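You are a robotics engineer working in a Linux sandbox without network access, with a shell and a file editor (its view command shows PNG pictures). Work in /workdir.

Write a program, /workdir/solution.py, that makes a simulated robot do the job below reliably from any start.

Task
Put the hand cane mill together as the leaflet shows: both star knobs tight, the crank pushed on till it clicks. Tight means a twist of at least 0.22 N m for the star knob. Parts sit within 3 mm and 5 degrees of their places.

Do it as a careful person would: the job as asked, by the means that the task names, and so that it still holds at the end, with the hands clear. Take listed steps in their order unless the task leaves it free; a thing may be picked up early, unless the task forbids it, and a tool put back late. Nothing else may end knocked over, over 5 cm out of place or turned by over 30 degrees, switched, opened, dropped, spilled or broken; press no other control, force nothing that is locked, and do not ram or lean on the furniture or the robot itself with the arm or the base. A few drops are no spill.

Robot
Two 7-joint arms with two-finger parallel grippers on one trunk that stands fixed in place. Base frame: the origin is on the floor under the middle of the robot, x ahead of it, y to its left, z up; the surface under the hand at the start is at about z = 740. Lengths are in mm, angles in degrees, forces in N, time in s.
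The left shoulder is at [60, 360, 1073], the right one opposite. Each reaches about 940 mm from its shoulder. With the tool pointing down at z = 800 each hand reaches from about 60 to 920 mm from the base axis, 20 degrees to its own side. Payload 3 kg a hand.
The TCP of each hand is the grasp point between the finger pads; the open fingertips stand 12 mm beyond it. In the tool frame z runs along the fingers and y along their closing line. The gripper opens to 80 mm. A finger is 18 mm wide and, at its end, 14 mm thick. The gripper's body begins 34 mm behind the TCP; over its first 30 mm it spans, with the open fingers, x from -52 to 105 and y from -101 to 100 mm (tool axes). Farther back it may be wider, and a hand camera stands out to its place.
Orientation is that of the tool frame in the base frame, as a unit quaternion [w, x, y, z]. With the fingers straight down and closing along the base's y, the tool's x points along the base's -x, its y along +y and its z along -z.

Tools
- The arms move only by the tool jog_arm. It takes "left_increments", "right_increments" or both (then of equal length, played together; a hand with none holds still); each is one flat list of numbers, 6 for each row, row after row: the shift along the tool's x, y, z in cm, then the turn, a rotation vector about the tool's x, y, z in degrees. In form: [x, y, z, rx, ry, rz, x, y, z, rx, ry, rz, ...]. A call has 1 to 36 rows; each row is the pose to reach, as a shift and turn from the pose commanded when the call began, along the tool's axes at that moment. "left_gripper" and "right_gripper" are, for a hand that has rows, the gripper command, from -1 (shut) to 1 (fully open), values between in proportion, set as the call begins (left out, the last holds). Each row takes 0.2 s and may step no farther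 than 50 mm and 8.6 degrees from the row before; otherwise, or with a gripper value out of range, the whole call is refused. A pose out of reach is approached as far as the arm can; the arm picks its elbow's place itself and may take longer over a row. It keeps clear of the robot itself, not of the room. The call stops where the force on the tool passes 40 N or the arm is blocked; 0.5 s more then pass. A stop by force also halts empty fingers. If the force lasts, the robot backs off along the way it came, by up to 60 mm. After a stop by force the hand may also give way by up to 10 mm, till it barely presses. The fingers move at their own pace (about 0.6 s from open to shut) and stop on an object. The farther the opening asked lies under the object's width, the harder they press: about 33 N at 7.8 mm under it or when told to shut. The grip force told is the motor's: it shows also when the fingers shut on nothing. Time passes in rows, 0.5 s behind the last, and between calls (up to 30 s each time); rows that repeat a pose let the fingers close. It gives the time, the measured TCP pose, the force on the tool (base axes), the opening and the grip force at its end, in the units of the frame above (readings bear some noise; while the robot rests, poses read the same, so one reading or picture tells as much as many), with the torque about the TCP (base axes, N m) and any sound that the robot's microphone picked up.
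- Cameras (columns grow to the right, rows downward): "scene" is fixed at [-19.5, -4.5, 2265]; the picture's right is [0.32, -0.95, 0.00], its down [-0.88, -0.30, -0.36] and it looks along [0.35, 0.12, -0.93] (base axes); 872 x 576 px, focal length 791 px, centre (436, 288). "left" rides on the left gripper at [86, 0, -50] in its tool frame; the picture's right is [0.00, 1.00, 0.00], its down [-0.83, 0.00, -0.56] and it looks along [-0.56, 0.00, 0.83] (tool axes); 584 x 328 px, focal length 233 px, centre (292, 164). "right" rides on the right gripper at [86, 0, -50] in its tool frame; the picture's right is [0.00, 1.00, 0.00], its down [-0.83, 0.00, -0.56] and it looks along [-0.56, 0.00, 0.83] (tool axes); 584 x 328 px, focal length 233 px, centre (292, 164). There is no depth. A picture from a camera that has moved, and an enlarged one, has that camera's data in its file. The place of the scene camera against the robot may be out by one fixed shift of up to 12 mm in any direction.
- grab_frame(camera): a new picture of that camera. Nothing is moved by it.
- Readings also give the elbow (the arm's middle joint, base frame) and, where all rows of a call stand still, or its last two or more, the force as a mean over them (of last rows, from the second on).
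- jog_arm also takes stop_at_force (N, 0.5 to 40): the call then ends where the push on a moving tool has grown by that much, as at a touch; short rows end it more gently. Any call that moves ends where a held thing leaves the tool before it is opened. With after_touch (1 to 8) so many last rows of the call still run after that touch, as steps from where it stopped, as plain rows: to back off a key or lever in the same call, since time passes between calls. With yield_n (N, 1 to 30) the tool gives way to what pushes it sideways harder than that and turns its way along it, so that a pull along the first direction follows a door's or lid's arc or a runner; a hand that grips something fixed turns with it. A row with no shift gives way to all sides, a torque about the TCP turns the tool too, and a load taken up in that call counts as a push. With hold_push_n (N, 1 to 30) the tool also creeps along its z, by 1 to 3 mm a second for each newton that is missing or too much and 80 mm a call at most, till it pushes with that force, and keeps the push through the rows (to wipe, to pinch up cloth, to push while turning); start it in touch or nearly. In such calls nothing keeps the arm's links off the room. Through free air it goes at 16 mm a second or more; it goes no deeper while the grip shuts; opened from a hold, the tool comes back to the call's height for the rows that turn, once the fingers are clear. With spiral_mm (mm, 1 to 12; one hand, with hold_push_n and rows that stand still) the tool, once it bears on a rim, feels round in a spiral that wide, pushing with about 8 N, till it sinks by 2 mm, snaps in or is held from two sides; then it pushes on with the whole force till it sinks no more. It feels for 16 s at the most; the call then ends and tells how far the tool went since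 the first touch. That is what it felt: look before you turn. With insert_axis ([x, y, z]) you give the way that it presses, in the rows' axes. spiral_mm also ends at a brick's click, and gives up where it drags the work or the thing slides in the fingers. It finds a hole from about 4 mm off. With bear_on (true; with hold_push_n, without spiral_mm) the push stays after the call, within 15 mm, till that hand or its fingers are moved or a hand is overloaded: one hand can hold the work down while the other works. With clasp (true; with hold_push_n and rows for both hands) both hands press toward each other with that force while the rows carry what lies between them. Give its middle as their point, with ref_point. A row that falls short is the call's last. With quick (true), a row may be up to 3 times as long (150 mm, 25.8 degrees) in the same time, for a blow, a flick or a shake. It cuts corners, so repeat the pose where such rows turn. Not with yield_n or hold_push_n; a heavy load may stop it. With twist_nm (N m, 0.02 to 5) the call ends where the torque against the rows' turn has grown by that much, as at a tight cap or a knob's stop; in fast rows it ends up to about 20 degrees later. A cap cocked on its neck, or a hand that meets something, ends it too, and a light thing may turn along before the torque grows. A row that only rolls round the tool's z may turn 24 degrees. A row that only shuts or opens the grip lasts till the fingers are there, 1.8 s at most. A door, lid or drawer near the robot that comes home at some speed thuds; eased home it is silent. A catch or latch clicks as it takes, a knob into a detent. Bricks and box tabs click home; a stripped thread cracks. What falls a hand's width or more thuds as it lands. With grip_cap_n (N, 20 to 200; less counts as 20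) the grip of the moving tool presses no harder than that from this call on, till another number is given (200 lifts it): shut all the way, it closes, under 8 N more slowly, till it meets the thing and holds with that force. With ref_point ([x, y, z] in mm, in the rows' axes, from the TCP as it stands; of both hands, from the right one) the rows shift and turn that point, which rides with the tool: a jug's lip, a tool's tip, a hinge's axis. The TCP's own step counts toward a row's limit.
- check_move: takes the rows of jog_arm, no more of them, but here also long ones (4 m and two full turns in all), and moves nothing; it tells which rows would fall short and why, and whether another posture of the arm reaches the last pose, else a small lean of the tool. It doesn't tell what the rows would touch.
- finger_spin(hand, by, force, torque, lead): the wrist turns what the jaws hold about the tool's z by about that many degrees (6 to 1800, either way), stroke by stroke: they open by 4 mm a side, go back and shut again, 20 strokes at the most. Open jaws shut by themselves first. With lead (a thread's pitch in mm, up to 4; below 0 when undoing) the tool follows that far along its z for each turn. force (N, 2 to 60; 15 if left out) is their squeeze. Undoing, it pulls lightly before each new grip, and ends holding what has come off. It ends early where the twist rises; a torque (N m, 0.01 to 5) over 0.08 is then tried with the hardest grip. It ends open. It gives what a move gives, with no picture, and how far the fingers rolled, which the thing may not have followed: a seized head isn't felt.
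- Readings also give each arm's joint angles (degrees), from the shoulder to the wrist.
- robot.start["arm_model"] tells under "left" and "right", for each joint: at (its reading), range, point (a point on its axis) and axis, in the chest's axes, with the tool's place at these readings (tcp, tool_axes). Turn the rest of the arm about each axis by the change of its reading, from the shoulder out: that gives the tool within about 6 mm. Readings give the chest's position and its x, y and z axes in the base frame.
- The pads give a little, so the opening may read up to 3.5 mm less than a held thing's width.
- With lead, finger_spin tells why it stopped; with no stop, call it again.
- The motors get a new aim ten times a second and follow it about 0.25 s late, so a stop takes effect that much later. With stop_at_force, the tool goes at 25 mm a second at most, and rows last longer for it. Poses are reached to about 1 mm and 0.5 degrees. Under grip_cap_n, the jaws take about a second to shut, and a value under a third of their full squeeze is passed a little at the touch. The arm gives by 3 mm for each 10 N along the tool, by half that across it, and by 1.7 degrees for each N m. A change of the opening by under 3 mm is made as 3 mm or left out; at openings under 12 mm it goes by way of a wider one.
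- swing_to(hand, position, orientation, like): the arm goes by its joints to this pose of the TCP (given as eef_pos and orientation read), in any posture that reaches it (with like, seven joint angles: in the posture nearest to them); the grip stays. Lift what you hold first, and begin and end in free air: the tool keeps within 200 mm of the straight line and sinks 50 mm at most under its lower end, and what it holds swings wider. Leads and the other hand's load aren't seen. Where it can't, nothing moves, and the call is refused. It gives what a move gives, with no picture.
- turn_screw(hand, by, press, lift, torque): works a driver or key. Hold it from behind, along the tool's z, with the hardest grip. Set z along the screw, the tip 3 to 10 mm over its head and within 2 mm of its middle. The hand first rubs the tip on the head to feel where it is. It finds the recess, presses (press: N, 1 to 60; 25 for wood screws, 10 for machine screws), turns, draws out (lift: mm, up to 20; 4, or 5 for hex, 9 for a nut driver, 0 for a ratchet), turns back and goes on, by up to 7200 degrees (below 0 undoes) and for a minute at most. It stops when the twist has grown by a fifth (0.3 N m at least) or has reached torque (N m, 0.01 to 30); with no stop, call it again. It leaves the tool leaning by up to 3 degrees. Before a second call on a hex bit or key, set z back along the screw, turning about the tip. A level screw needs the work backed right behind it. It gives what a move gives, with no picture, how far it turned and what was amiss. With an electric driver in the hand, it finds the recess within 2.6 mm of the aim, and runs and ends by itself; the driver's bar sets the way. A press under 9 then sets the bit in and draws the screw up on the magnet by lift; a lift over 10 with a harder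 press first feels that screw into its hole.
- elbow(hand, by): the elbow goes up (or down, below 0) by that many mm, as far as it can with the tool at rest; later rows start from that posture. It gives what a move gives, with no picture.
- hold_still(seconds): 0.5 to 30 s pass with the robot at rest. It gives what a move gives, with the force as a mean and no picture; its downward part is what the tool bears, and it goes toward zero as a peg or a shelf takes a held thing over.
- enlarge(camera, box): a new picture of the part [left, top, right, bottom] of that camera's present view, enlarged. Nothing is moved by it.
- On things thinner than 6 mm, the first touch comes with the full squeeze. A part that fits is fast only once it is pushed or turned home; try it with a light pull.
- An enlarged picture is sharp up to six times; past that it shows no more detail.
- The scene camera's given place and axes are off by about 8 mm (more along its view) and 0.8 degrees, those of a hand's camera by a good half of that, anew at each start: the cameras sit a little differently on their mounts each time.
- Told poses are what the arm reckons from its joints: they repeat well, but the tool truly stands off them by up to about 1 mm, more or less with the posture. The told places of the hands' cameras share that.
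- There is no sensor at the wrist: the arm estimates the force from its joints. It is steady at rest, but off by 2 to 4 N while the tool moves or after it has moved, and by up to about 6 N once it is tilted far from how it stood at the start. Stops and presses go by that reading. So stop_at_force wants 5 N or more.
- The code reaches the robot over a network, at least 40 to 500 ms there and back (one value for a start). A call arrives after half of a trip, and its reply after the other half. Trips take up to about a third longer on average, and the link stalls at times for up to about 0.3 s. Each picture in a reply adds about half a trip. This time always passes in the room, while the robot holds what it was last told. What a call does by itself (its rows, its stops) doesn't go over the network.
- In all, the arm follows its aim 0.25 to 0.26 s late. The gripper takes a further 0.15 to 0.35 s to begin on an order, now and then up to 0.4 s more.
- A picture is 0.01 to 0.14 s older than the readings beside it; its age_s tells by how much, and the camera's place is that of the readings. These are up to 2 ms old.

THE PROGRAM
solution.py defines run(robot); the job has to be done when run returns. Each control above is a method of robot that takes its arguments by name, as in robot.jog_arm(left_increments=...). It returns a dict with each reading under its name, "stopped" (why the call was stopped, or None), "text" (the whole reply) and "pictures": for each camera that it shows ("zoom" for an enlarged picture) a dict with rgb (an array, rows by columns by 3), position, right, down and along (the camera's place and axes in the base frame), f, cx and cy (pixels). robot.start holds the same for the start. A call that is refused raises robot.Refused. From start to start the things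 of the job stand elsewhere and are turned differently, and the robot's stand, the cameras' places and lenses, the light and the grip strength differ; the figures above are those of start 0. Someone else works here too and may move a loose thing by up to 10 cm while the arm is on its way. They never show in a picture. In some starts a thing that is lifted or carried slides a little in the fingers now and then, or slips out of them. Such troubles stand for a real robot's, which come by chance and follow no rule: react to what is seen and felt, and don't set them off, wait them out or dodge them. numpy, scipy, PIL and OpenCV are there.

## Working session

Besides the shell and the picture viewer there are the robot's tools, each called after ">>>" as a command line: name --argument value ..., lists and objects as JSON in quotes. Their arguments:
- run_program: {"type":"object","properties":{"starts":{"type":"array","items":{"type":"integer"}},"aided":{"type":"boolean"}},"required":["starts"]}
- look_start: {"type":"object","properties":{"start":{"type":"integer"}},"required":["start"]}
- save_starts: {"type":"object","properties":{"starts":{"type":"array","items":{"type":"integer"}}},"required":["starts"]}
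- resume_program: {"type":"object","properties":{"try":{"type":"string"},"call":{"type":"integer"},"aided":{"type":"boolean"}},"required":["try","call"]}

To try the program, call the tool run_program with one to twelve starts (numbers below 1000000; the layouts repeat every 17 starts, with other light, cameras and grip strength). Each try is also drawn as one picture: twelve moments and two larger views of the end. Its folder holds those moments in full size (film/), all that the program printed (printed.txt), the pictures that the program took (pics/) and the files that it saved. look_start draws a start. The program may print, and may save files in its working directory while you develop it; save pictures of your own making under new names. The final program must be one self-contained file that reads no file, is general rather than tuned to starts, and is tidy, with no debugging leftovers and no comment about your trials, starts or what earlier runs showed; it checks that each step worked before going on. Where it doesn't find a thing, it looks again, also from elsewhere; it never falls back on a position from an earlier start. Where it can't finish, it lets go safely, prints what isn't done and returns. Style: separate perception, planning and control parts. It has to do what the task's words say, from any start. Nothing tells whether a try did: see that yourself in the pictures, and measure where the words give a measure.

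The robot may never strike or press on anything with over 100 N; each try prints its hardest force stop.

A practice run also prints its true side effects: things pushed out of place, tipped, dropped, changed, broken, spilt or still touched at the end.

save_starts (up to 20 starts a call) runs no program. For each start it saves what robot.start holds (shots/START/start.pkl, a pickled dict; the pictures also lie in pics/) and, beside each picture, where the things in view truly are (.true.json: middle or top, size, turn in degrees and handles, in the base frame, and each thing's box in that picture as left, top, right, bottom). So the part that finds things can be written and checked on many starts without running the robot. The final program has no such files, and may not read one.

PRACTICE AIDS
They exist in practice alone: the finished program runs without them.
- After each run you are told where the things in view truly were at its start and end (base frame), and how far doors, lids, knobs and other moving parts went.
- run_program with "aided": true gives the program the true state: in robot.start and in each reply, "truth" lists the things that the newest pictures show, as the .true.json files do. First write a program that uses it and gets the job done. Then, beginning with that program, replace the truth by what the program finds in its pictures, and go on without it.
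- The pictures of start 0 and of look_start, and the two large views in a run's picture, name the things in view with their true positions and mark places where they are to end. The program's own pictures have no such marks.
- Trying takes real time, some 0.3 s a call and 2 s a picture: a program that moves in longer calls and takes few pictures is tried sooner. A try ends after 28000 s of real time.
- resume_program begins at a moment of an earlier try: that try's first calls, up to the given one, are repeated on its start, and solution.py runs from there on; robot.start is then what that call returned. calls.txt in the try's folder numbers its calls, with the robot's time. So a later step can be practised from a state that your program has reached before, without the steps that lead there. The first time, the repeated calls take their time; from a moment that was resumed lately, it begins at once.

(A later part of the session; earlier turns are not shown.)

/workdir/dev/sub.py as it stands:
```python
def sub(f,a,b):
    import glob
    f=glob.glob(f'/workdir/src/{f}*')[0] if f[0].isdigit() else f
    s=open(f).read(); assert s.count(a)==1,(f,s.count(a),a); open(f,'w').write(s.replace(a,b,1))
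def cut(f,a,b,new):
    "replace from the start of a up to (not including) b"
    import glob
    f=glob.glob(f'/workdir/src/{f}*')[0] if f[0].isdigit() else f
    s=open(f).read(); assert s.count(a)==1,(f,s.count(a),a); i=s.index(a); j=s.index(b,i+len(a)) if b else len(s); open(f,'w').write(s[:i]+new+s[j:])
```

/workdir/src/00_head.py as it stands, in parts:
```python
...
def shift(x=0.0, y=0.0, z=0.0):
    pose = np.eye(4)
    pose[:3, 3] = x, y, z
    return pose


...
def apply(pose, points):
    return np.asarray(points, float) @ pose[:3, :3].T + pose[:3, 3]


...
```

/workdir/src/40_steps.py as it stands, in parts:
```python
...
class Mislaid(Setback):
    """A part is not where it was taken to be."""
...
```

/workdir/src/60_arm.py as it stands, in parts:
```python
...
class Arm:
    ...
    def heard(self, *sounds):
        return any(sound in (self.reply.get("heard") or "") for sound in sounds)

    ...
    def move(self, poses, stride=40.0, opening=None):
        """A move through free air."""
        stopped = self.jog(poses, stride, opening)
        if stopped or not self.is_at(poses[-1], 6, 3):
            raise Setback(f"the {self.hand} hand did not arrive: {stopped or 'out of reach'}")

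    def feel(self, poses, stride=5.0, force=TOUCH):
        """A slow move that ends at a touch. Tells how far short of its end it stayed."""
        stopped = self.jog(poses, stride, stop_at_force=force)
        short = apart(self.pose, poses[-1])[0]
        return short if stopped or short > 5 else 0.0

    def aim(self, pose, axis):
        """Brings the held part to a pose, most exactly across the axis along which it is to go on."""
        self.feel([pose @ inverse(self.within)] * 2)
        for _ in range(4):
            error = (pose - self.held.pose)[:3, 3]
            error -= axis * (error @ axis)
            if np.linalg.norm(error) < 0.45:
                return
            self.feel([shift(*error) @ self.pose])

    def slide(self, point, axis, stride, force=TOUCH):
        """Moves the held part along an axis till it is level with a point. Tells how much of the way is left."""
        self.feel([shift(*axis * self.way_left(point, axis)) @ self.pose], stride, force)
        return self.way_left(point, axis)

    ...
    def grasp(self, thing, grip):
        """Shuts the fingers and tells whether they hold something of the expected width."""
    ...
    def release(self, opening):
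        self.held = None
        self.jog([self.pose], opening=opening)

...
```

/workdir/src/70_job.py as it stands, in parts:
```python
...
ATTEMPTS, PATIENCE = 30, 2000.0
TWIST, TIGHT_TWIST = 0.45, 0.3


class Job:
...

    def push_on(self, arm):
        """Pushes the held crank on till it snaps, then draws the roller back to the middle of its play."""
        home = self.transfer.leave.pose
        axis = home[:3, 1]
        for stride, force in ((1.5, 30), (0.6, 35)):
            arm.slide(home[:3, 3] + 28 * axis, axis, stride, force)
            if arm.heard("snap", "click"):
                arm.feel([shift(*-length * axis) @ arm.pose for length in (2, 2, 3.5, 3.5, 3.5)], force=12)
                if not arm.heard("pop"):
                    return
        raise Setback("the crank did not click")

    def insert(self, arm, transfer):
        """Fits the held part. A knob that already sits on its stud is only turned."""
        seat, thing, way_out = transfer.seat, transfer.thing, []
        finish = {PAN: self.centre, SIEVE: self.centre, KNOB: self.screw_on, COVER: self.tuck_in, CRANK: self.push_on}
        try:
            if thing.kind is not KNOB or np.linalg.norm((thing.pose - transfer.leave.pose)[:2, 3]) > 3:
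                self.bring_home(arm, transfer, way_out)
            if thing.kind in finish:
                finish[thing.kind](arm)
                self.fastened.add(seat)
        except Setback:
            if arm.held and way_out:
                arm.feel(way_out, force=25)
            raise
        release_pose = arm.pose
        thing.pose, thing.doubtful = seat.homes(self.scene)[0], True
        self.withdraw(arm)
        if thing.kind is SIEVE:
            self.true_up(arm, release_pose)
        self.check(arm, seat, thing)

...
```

```bash
cd /workdir && F='s/ q \[[^]]*\]//; s/stopped in row//; s/\((right|left) hand\)//; s/jog_a//; s/stop_at_force/saf/'; sed -n '/STEP .* crank/,$p' runs/052_start31245/log.txt | sed -n '4,24p' | sed -E "$F" | cut -c1-170; echo ...; tail -22 runs/052_start31245/log.txt | sed -E "$F" | cut -c1-170; grep -n -B1 -A6 "CRANK" src/40_steps.py | sed -n 1,40p | grep -i -E "crank|#"
```

```text
inspect crank  0.51 [-0.5 3.1 0.1 -0.0 -0.0 0.4] truth-est [0.7 -2.1 0.0] tilt 88 <90>
  627 1577s l  n15 {'saf': 8.0} [564.5 -96.7 763.0] F [-0 1 -1] M [0.09 -0.11 0.06] w 37.5 
  628 1578s l  n3 {'saf': 8.0} [563.5 -97.2 762.8] F [-0 1 -2] M [0.16 -0.13 -0.05] w 37.5 
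  629 1580s l  n1 {'grip_cap_n': 200, 'gripper': -1.0} [563.6 -97.4 762.4] F [-0 1 -2] M [0.03 0.07 -0.16] w 23.2 
  630 1582s l  n5  [563.2 -97.5 826.7] F [-0 -0 -3] M [0.16 -0.10 -0.06] w 23.2 
  631 1585s l  n11  [558.5 32.6 870.3] F [2 -1 -2] M [0.30 0.12 0.11] w 23.2 
held crank 0.56 [-0.7 -0.0 -0.7 0.0 -0.2 0.2] truth-est [0.4 -0.7 -0.6] tilt 91 <91>
remeasure frame True [0.3 1.3 0.1 -0.0 0.0 0.0]
  633 1586s l  n2 {'saf': 8.0} [558.5 33.8 869.8] F [1 -2 -2] M [0.30 0.35 0.06] w 23.2 
  634 1589s l  n10 {'saf': 8.0} [557.7 56.7 870.4] F [1 -1 -2] M [0.23 0.37 0.18] w 23.2 
held crank 0.53 [-0.2 0.0 -0.1 0.1 0.2 0.0] truth-est [0.7 -1.0 -0.5] tilt 92 <92>
remeasure frame False [0.0 -0.0 0.0 0.0 0.0 -0.0]
  636 1591s l  n2 {'saf': 8.0} [557.4 55.1 870.1] F [1 -1 -2] M [0.22 0.26 0.05] w 23.2 
  637 1592s l  n1 {'saf': 8.0} [556.6 54.7 869.2] F [1 -1 -2] M [0.32 0.29 0.06] w 23.2 
  638 1594s l  n7 {'saf': 8.0} [555.8 70.4 870.1] F [-1 -1 1] M [0.10 0.01 -0.08] w 23.2 
  639 1599s l  n26 {'saf': 30} [554.8 86.1 870.7] F [2 -6 1] M [0.02 0.00 0.04] w 23.2 ## {'stopped': " 21 : TOUCH"}
  640 1605s l  n36 {'saf': 35} [554.3 86.1 871.2] F [4 -7 0] M [0.25 0.50 0.13] w 23.2 ## {'stopped': " 29 : TOUCH"}
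!! SETBACK the crank did not click
  641 1608s l  n11 {'saf': 25} [558.5 33.4 870.3] F [1 0 -2] M [0.20 0.22 0.25] w 23.2 
  642 1612s l  n14  [564.7 -95.6 807.6] F [-0 0 -1] M [0.05 -0.15 0.25] w 22.0 
held crank 0.21 [-0.8 0.0 -1.2 -0.1 7.0 -0.7] truth-est [-2.3 1.8 -21.8] tilt 99 <93>
...
held crank 0.59 [-2.3 0.0 -0.1 0.1 1.3 0.8] truth-est [0.1 -0.1 1.2] tilt 91 <158>
remeasure frame True [0.4 1.1 0.1 -0.0 -0.0 0.0]
  1137 2831s l  n2 {'saf': 8.0} [558.0 35.4 871.8] F [2 -0 -1] M [0.23 0.19 0.00] w 23.2 
  1138 2832s l  n1 {'saf': 8.0} [558.4 35.7 869.4] F [2 -0 -1] M [0.24 0.15 0.15] w 23.2 
  1139 2832s l  n1 {'saf': 8.0} [558.5 35.7 871.2] F [2 -1 -1] M [0.14 0.16 0.07] w 23.2 
  1140 2834s l  n1 {'saf': 8.0} [558.5 35.7 871.3] F [2 -1 -1] M [0.15 0.17 0.07] w 23.2 
  1141 2834s l  n1 {'saf': 8.0} [557.5 36.1 869.7] F [1 -0 -1] M [0.14 0.17 -0.01] w 23.2 
  1142 2837s l  n9 {'saf': 8.0} [557.4 56.9 869.9] F [2 0 -1] M [0.28 0.27 0.13] w 23.2 
held crank 0.53 [-0.0 -0.0 -0.0 0.0 -0.1 -0.0] truth-est [0.1 0.0 1.0] tilt 90 <159>
remeasure frame False [0.0 -0.0 0.0 0.0 0.0 -0.0]
  1144 2839s l  n2 {'saf': 8.0} [556.4 56.3 870.7] F [2 0 -1] M [0.27 0.26 0.09] w 23.2 
  1145 2840s l  n1 {'saf': 8.0} [557.6 56.1 870.1] F [1 0 -1] M [0.22 0.08 -0.07] w 23.2 
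  1146 2841s l  n1 {'saf': 8.0} [556.3 56.3 871.1] F [1 1 0] M [0.07 0.01 0.01] w 23.2 
  1147 2842s l  n1 {'saf': 8.0} [556.6 56.6 870.4] F [1 1 0] M [0.12 0.00 0.05] w 23.2 
  1148 2844s l  n6 {'saf': 8.0} [556.6 71.1 870.0] F [0 0 -0] M [0.18 -0.05 0.09] w 23.2 
  1149 2849s l  n27 {'saf': 30} [554.8 86.3 871.2] F [4 -2 -1] M [-0.12 -0.04 -0.11] w 23.2 ## {'stopped': " 22 : TOUCH", 'heard': 'snap'}
  1150 2850s l  n5 {'saf': 12} [555.0 84.5 871.3] F [3 4 -0] M [-0.04 0.11 0.08] w 23.2 
  1151 2852s l  n1 {'gripper': -0.22} [555.1 83.5 870.4] F [2 1 -1] M [0.02 0.23 0.11] w 31.3 
  1152 2854s l  n8  [555.5 50.6 961.5] F [2 1 -2] M [0.01 0.15 0.16] w 31.3 
confirm crank True 0.75 vis 0.88 [-0.0 -0.1 0.2 -0.4 -0.0 0.1] truth-est [-0.1 -0.3 1.2] tilt 90 <160>
  1155 2858s l  n8  [535.4 64.0 1080.3] F [1 0 0] M [0.12 0.08 -0.02] w 31.3 
  1156 2863s l swing n0  [100.3 690.2 1133.3] F [1 1 1] M [-0.20 0.37 0.02] w 31.3 
33:        return [pose, pose @ DOWN] if self.kind is CRANK else self.kind.twins(pose)
36-        """The poses in which the part may end: a knob stops at any angle, and the crank swings down."""
38:        if self.kind is CRANK:
83:    [Seat(CRANK, shift(0, 21 - LONG_SHAFT, UPPER_AXIS), ((0, -48, 0), (0, -26, 0), (0, -11, 0)))],
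154:    CRANK: [Grip(side @ shift(0, -7.5, 9.5) @ turn(x=21) @ turn(z=-90) @ DOWN, 24) for side in (turn(), DOWN)],
157-# Further grips, with which a part can be moved to a better place on the table.
173:    CRANK: all_round(7, [(55, -20, 0)], [0, 180]) + all_round(22.8, [(88.7, -42, 0)], [90, -90], 3),
```

```bash
cd /workdir && for f in runs/0{48,49,50}_*/log.txt; do p=$(grep "PLAN crank .* seat" $f | tail -1 | sed -E 's/.*crank (.).*to (\[[^]]*\]).*lean/\1 \2/'); echo "${f:5:12} $p $(grep -E "'stop_at_force': 3[05]" $f | sed -E "s/.*force': (3.)\} (\[[^]]*\]) F (\[[^]]*\]).* w ([0-9.]*) .*row ([0-9]*).*TOUCH\"(.*)/\1 \2 F\3 w\4 r\5\6/" | tr '\n' ' ' | sed "s/, 'heard'//g")"; done | cut -c1-170
```

```text
048_start57/ r [600 -29 861] 19 30 [601.0 -31.7 870.1] F[0 -2 -1] w23.4 r21: 'snap'} 
048_start579 l [556 89 860] 19 30 [554.8 85.6 871.5] F[0 -5 -3] w23.2 r22: 'snap'} 
048_start58/ r [580 -28 860] 19 30 [580.7 -31.2 870.7] F[-0 -7 -0] w23.5 r21: 'snap'} 
048_start59/ r [594 114 860] 19 30 [595.0 110.8 871.0] F[2 -6 4] w23.4 r20: 'snap'} 
048_start60/ r [610 -5 860] 19 30 [610.8 -8.6 870.3] F[0 -5 2] w23.2 r21: 'snap'} 
048_start61/ r [551 121 860] 19 30 [552.5 117.5 871.3] F[-2 -5 1] w23.2 r21: 'snap'} 
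048_start62/ r [561 67 861] 19 30 [561.2 63.3 870.3] F[1 -4 -1] w23.4 r20: 'snap'} 
048_start71/ r [586 154 860] 19 30 [586.9 151.3 870.0] F[0 -3 2] w23.5 r21: 'snap'} 
048_start72/ r [532 85 861] 19 30 [532.8 80.4 869.9] F[1 -3 -0] w23.4 r19: 'snap'} 
048_start73/ r [628 101 861] 19 30 [628.5 97.3 870.0] F[2 -2 1] w23.4 r21: 'snap'} 
049_start59/ r [594 114 860] 19 30 [594.8 110.8 870.2] F[2 -4 1] w23.4 r20: 'snap'} 
049_start62/ r [560 67 861] 19 30 [561.1 63.5 870.0] F[2 -3 0] w23.4 r20: 'snap'} 
049_start63/ r [555 34 860] 19 30 [555.7 30.5 870.7] F[2 -4 -1] w23.2 r21: 'snap'} 
049_start64/ r [544 8 860] 19 30 [543.8 5.1 870.4] F[1 -4 -1] w23.3 r20: 'snap'} 
049_start65/ r [584 155 860] 19 30 [584.8 152.0 870.4] F[2 -5 3] w23.2 r21: 'snap'} 
049_start66/ r [616 76 860] 19 30 [616.5 72.3 871.0] F[-0 -2 0] w23.5 r20: 'snap'} 
049_start67/ l [556 90 861] 19 30 [555.8 86.1 870.9] F[1 -3 -1] w23.2 r22: 'snap'} 
049_start68/ l [546 125 861] 19 30 [545.3 121.9 870.6] F[1 -5 -1] w23.3 r22: 'snap'} 
049_start69/ r [529 2 860] 19 30 [529.3 -1.7 870.2] F[1 -3 -1] w23.2 r20: 'snap'} 
049_start70/ r [610 91 861] 19 30 [611.2 87.0 870.6] F[-2 -1 -1] w23.5 r20: 'snap'} 
050_start66/ r [616 76 860] 19 30 [616.8 72.2 870.2] F[1 -2 0] w23.5 r20: 'snap'} 
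050_start67/ l [555 90 861] 19 30 [555.2 85.2 870.6] F[2 -2 -2] w23.2 r21: 'snap'} 
050_start74/ r [600 -29 860] 19 30 [600.4 -32.3 869.7] F[1 -3 3] w23.5 r21: 'snap'} 
050_start75/ r [580 -27 860] 19 30 [580.0 -30.7 871.1] F[2 -6 -4] w23.1 r21: 'snap'} 
050_start76/ r [594 115 860] 19 30 [594.5 110.9 869.8] F[-1 -4 3] w23.5 r20: 'snap'} 
050_start77/ r [611 -5 861] 19 30 [611.9 -8.8 870.4] F[-1 -5 0] w23.4 r20: 'snap'} 
050_start78/ r [551 122 861] 19 30 [552.6 118.1 870.1] F[-1 -3 -2] w23.5 r22: 'snap'} 
050_start79/ r [561 67 861] 19 30 [562.2 63.0 870.5] F[-1 -6 -3] w23.4 r19: 'snap'} 
```

```bash
cd /workdir; cat dev/build.sh; ls runs/052_start31245/ | grep state | tail -3; cat > solution.py <<'EOF'
import numpy as np
def show(r,tag):
    t=r.get('truth') or []
    t=t if isinstance(t,list) else sum(t.values(),[])
    print(tag,r['left_eef_pos'],r['left_force'],r['left_grip_width'],r['left_grasp_force'],r.get('heard'),r['stopped'],[(x.get('name'),x.get('middle')) for x in t if 'crank' in str(x.get('name')) or 'long' in str(x.get('name'))])
def run(robot):
    show(robot.start,'start')
    show(robot.grab_frame(camera='left'),'left')
    show(robot.enlarge(camera='left',box=[192,190,392,302]),'zoom')
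EOF
```

```text
#!/bin/bash
# build.sh final | build.sh [STOP] [RESUME_PKL] [EXP]
cd /workdir
cat src/*.py > solution.py
if [ "$1" != final ]; then
  cat dev/debug.py >> solution.py
  R=${2:+/workdir/$2}; X=${3:+/workdir/$3}
  echo "_STOP=${1:-99}; _RESUME='$R'; _EXP='$X'" >> solution.py
fi
python3 -c "exec(open('solution.py').read())"
state09_c537.pkl
state10_c595.pkl
state11_c623.pkl
```

>>> resume_program --try "052_start31245" --call 640 --aided true

```text
start 31245: the program crashed; ended at 1602 s after 1 calls; force stops 0; side effects: none; picture: runs/053_start31245/film.png
truly, at the start (base frame, mm): juice pan middle [466.0, 344.0, 752.0], turned 78.0 degrees; pulp sieve middle [484.0, 510.0, 750.0], turned -76.0 degrees; low bearing block middle [681.0, 25.0, 749.0], turned -70.0 degrees; tall bearing block middle [822.0, -72.0, 764.0], turned 76.0 degrees; pinned bearing block middle [435.0, 164.0, 755.0], turned 168.0 degrees; rubber buffer middle [456.0, -301.0, 748.0], turned 136.0 degrees; low bearing block middle [708.0, -80.0, 749.0], turned 96.0 degrees; tall bearing block middle [598.0, -22.0, 764.0], turned 126.0 degrees; pinned bearing block middle [721.0, -176.0, 755.0], turned -91.0 degrees; rubber buffer middle [653.0, -272.0, 748.0], turned 159.0 degrees; short roller middle [613.0, 475.0, 776.0], turned 15.0 degrees; long roller middle [697.0, 485.0, 776.0], turned 15.0 degrees; bridge plate middle [715.0, 196.0, 759.0], turned -66.0 degrees; gear cover middle [704.0, 684.0, 811.0], turned 67.0 degrees; star knob middle [595.0, -359.0, 754.0], turned 80.0 degrees; star knob middle [393.0, -5.0, 754.0], turned -143.0 degrees
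truly, at the end (base frame, mm): juice pan middle [551.0, 169.0, 762.0], turned 93.0 degrees; pulp sieve middle [551.0, 167.0, 778.0], turned 93.0 degrees; pinned bearing block middle [703.0, -262.0, 755.0], turned -96.0 degrees; rubber buffer middle [548.0, 232.0, 873.0], turned -65.0 degrees; short roller middle [552.0, 180.0, 812.0], turned 0.0 degrees; long roller middle [553.0, 172.0, 860.0], turned -2.0 degrees; bridge plate middle [552.0, 168.0, 901.0], turned -88.0 degrees; gear cover middle [704.0, 685.0, 811.0], turned 67.0 degrees; star knob middle [534.0, 109.0, 920.0], turned 106.0 degrees; star knob middle [571.0, 227.0, 920.0], turned -138.0 degrees; crank middle [581.0, -155.0, 753.0], turned -32.0 degrees; plate rest middle [715.0, 196.0, 747.0], turned -66.0 degrees; cane mill leaflet middle [937.0, 236.0, 873.0], turned -90.0 degrees; roller rest middle [656.0, 476.0, 759.0], turned -75.0 degrees
start [568.4, 90.4, 881.8] [0.7, -3.5, -1.2] 0.0 26.7 None stopped in row 28 (left hand): the force on the tool changed by as much as was asked; the commanded pose now lies on the row's line, as far along as the tool got [('long roller', None)]
Traceback (most recent call last):
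  File "solution.py", line 8, in run
    show(robot.grab_frame(camera='left'),'left')
    ~~~~^^^^^^^^^^^^^^^^^^^^^^^^^^^^^^^^^^^^^^^^
  File "solution.py", line 5, in show
    print(tag,r['left_eef_pos'],r['left_force'],r['left_grip_width'],r['left_grasp_force'],r.get('heard'),r['stopped'],[(x.get('name'),x.get('middle')) for x in t if 'crank' in str(x.get('name')) or 'long' in str(x.get('name'))])
              ~^^^^^^^^^^^^^^^^
KeyError: 'left_eef_pos'
```

```bash
cd /workdir && grep -l "'heard': '[^']*pop" runs/*/log.txt | head; cat > /tmp/e4.py <<'EOF'
from sub import *
cut('70','    def push_on(self, arm):','    def insert(self','''    def press_hub(self, arm, home):
        """Lets go of the crank on its shaft, presses on the end of its hub with shut fingers, and holds it again."""
        crank, grip, opening = self.transfer.thing, self.transfer.grip, self.transfer.leave.opening
        behind, beyond = (shift(z=-3) @ home @ shift(y=depth) @ grip.pose for depth in (-44, -4))
        arm.release(opening)
        arm.hop(behind, 0)
        for stride, force in ((1.2, 28), (0.6, 35)):
            arm.feel([beyond], stride, force)
            if arm.heard(*CLICK):
                crank.pose = home @ shift(y=1.5)
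                return arm.hop(crank.pose @ grip.pose, opening) and arm.grasp(crank, grip)
        raise Mislaid(crank, "did not click")

    def click_home(self, arm, home):
        """Pushes the held crank on till it clicks, and presses it on if it slides in the fingers before that."""
        arm.slide(apply(home, (0, 28, 0)), home[:3, 1], 1.5, 28)
        if not arm.heard(*CLICK):
            self.press_hub(arm, home)

    def push_on(self, arm):
        """Clicks the held crank home, and with it draws the roller back to the middle of its play."""
        home = self.transfer.leave.pose
        self.click_home(arm, home)
        if arm.held:
            arm.feel([shift(*-length * home[:3, 1]) @ arm.pose for length in (2, 2, 3.5, 3.5, 3.5)], force=12)
            if arm.heard("pop"):
                self.click_home(arm, home)

''')
sub('70','''TWIST, TIGHT_TWIST = 0.45, 0.3
''','''TWIST, TIGHT_TWIST = 0.45, 0.3
CLICK = ("snap", "click")
''')
sub('60','''    def aim(self, pose, axis):''','''    def hop(self, pose, opening):
        """Draws the empty fingers back and brings them down at a pose close by. Tells whether they got there."""
        self.move([self.pose @ shift(z=-30)], 15)
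        self.move([pose @ shift(z=-30)] * 3, 15, opening)
        return self.feel([pose]) < 2

    def aim(self, pose, axis):''')
EOF
dev/py /tmp/e4.py && sed -n '/def press_hub/,/def insert/p' src/70_job.py | tail -5; ls dev/x*.py; grep -n "_EXP" dev/debug.py; grep -n -E "^def (log|_log|truth|_truth|_err)[a-z_]*" dev/debug.py; grep -n "truth-est" dev/debug.py | head -3
```

```text
runs/023_start7/log.txt
            arm.feel([shift(*-length * home[:3, 1]) @ arm.pose for length in (2, 2, 3.5, 3.5, 3.5)], force=12)
            if arm.heard("pop"):
                self.click_home(arm, home)

    def insert(self, arm, transfer):
dev/x1.py
dev/x2.py
dev/x3.py
dev/x4.py
dev/x5.py
dev/x9.py
dev/xlib.py
88:            if _EXP: exec(open(_EXP).read(),{**globals(),'job':job,'robot':r})
92:            if _EXP: exec(open(_EXP).read(),globals())
8:def _log(*a):
79:    x=min(c,key=lambda x:np.linalg.norm(x['centre']-th.middle)); return f"truth-est {_v(x['centre']-th.middle)} tilt {x['tilt']}"
```

```bash
cd /workdir && wc -l src/*.py && diff -r dev/src_v8 src
```

```text
   231 src/00_head.py
   215 src/10_shapes.py
   257 src/20_view.py
   208 src/30_search.py
   258 src/35_scene.py
   174 src/40_steps.py
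   457 src/45_plan.py
   169 src/60_arm.py
   425 src/70_job.py
  2394 total
diff -r dev/src_v8/60_arm.py src/60_arm.py
95a96,101
>     def hop(self, pose, opening):
>         """Draws the empty fingers back and brings them down at a pose close by. Tells whether they got there."""
>         self.move([self.pose @ shift(z=-30)], 15)
>         self.move([pose @ shift(z=-30)] * 3, 15, opening)
>         return self.feel([pose]) < 2
> 
diff -r dev/src_v8/70_job.py src/70_job.py
8a9
> CLICK = ("snap", "click")
281a283,301
>     def press_hub(self, arm, home):
>         """Lets go of the crank on its shaft, presses on the end of its hub with shut fingers, and holds it again."""
>         crank, grip, opening = self.transfer.thing, self.transfer.grip, self.transfer.leave.opening
>         behind, beyond = (shift(z=-3) @ home @ shift(y=depth) @ grip.pose for depth in (-44, -4))
>         arm.release(opening)
>         arm.hop(behind, 0)
>         for stride, force in ((1.2, 28), (0.6, 35)):
>             arm.feel([beyond], stride, force)
>             if arm.heard(*CLICK):
>                 crank.pose = home @ shift(y=1.5)
>                 return arm.hop(crank.pose @ grip.pose, opening) and arm.grasp(crank, grip)
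>         raise Mislaid(crank, "did not click")
> 
>     def click_home(self, arm, home):
>         """Pushes the held crank on till it clicks, and presses it on if it slides in the fingers before that."""
>         arm.slide(apply(home, (0, 28, 0)), home[:3, 1], 1.5, 28)
>         if not arm.heard(*CLICK):
>             self.press_hub(arm, home)
> 
283c303
<         """Pushes the held crank on till it snaps, then draws the roller back to the middle of its play."""
---
>         """Clicks the held crank home, and with it draws the roller back to the middle of its play."""
285,292c305,309
<         axis = home[:3, 1]
<         for stride, force in ((1.5, 30), (0.6, 35)):
<             arm.slide(home[:3, 3] + 28 * axis, axis, stride, force)
<             if arm.heard("snap", "click"):
<                 arm.feel([shift(*-length * axis) @ arm.pose for length in (2, 2, 3.5, 3.5, 3.5)], force=12)
<                 if not arm.heard("pop"):
<                     return
<         raise Setback("the crank did not click")
---
>         self.click_home(arm, home)
>         if arm.held:
>             arm.feel([shift(*-length * home[:3, 1]) @ arm.pose for length in (2, 2, 3.5, 3.5, 3.5)], force=12)
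>             if arm.heard("pop"):
>                 self.click_home(arm, home)
```

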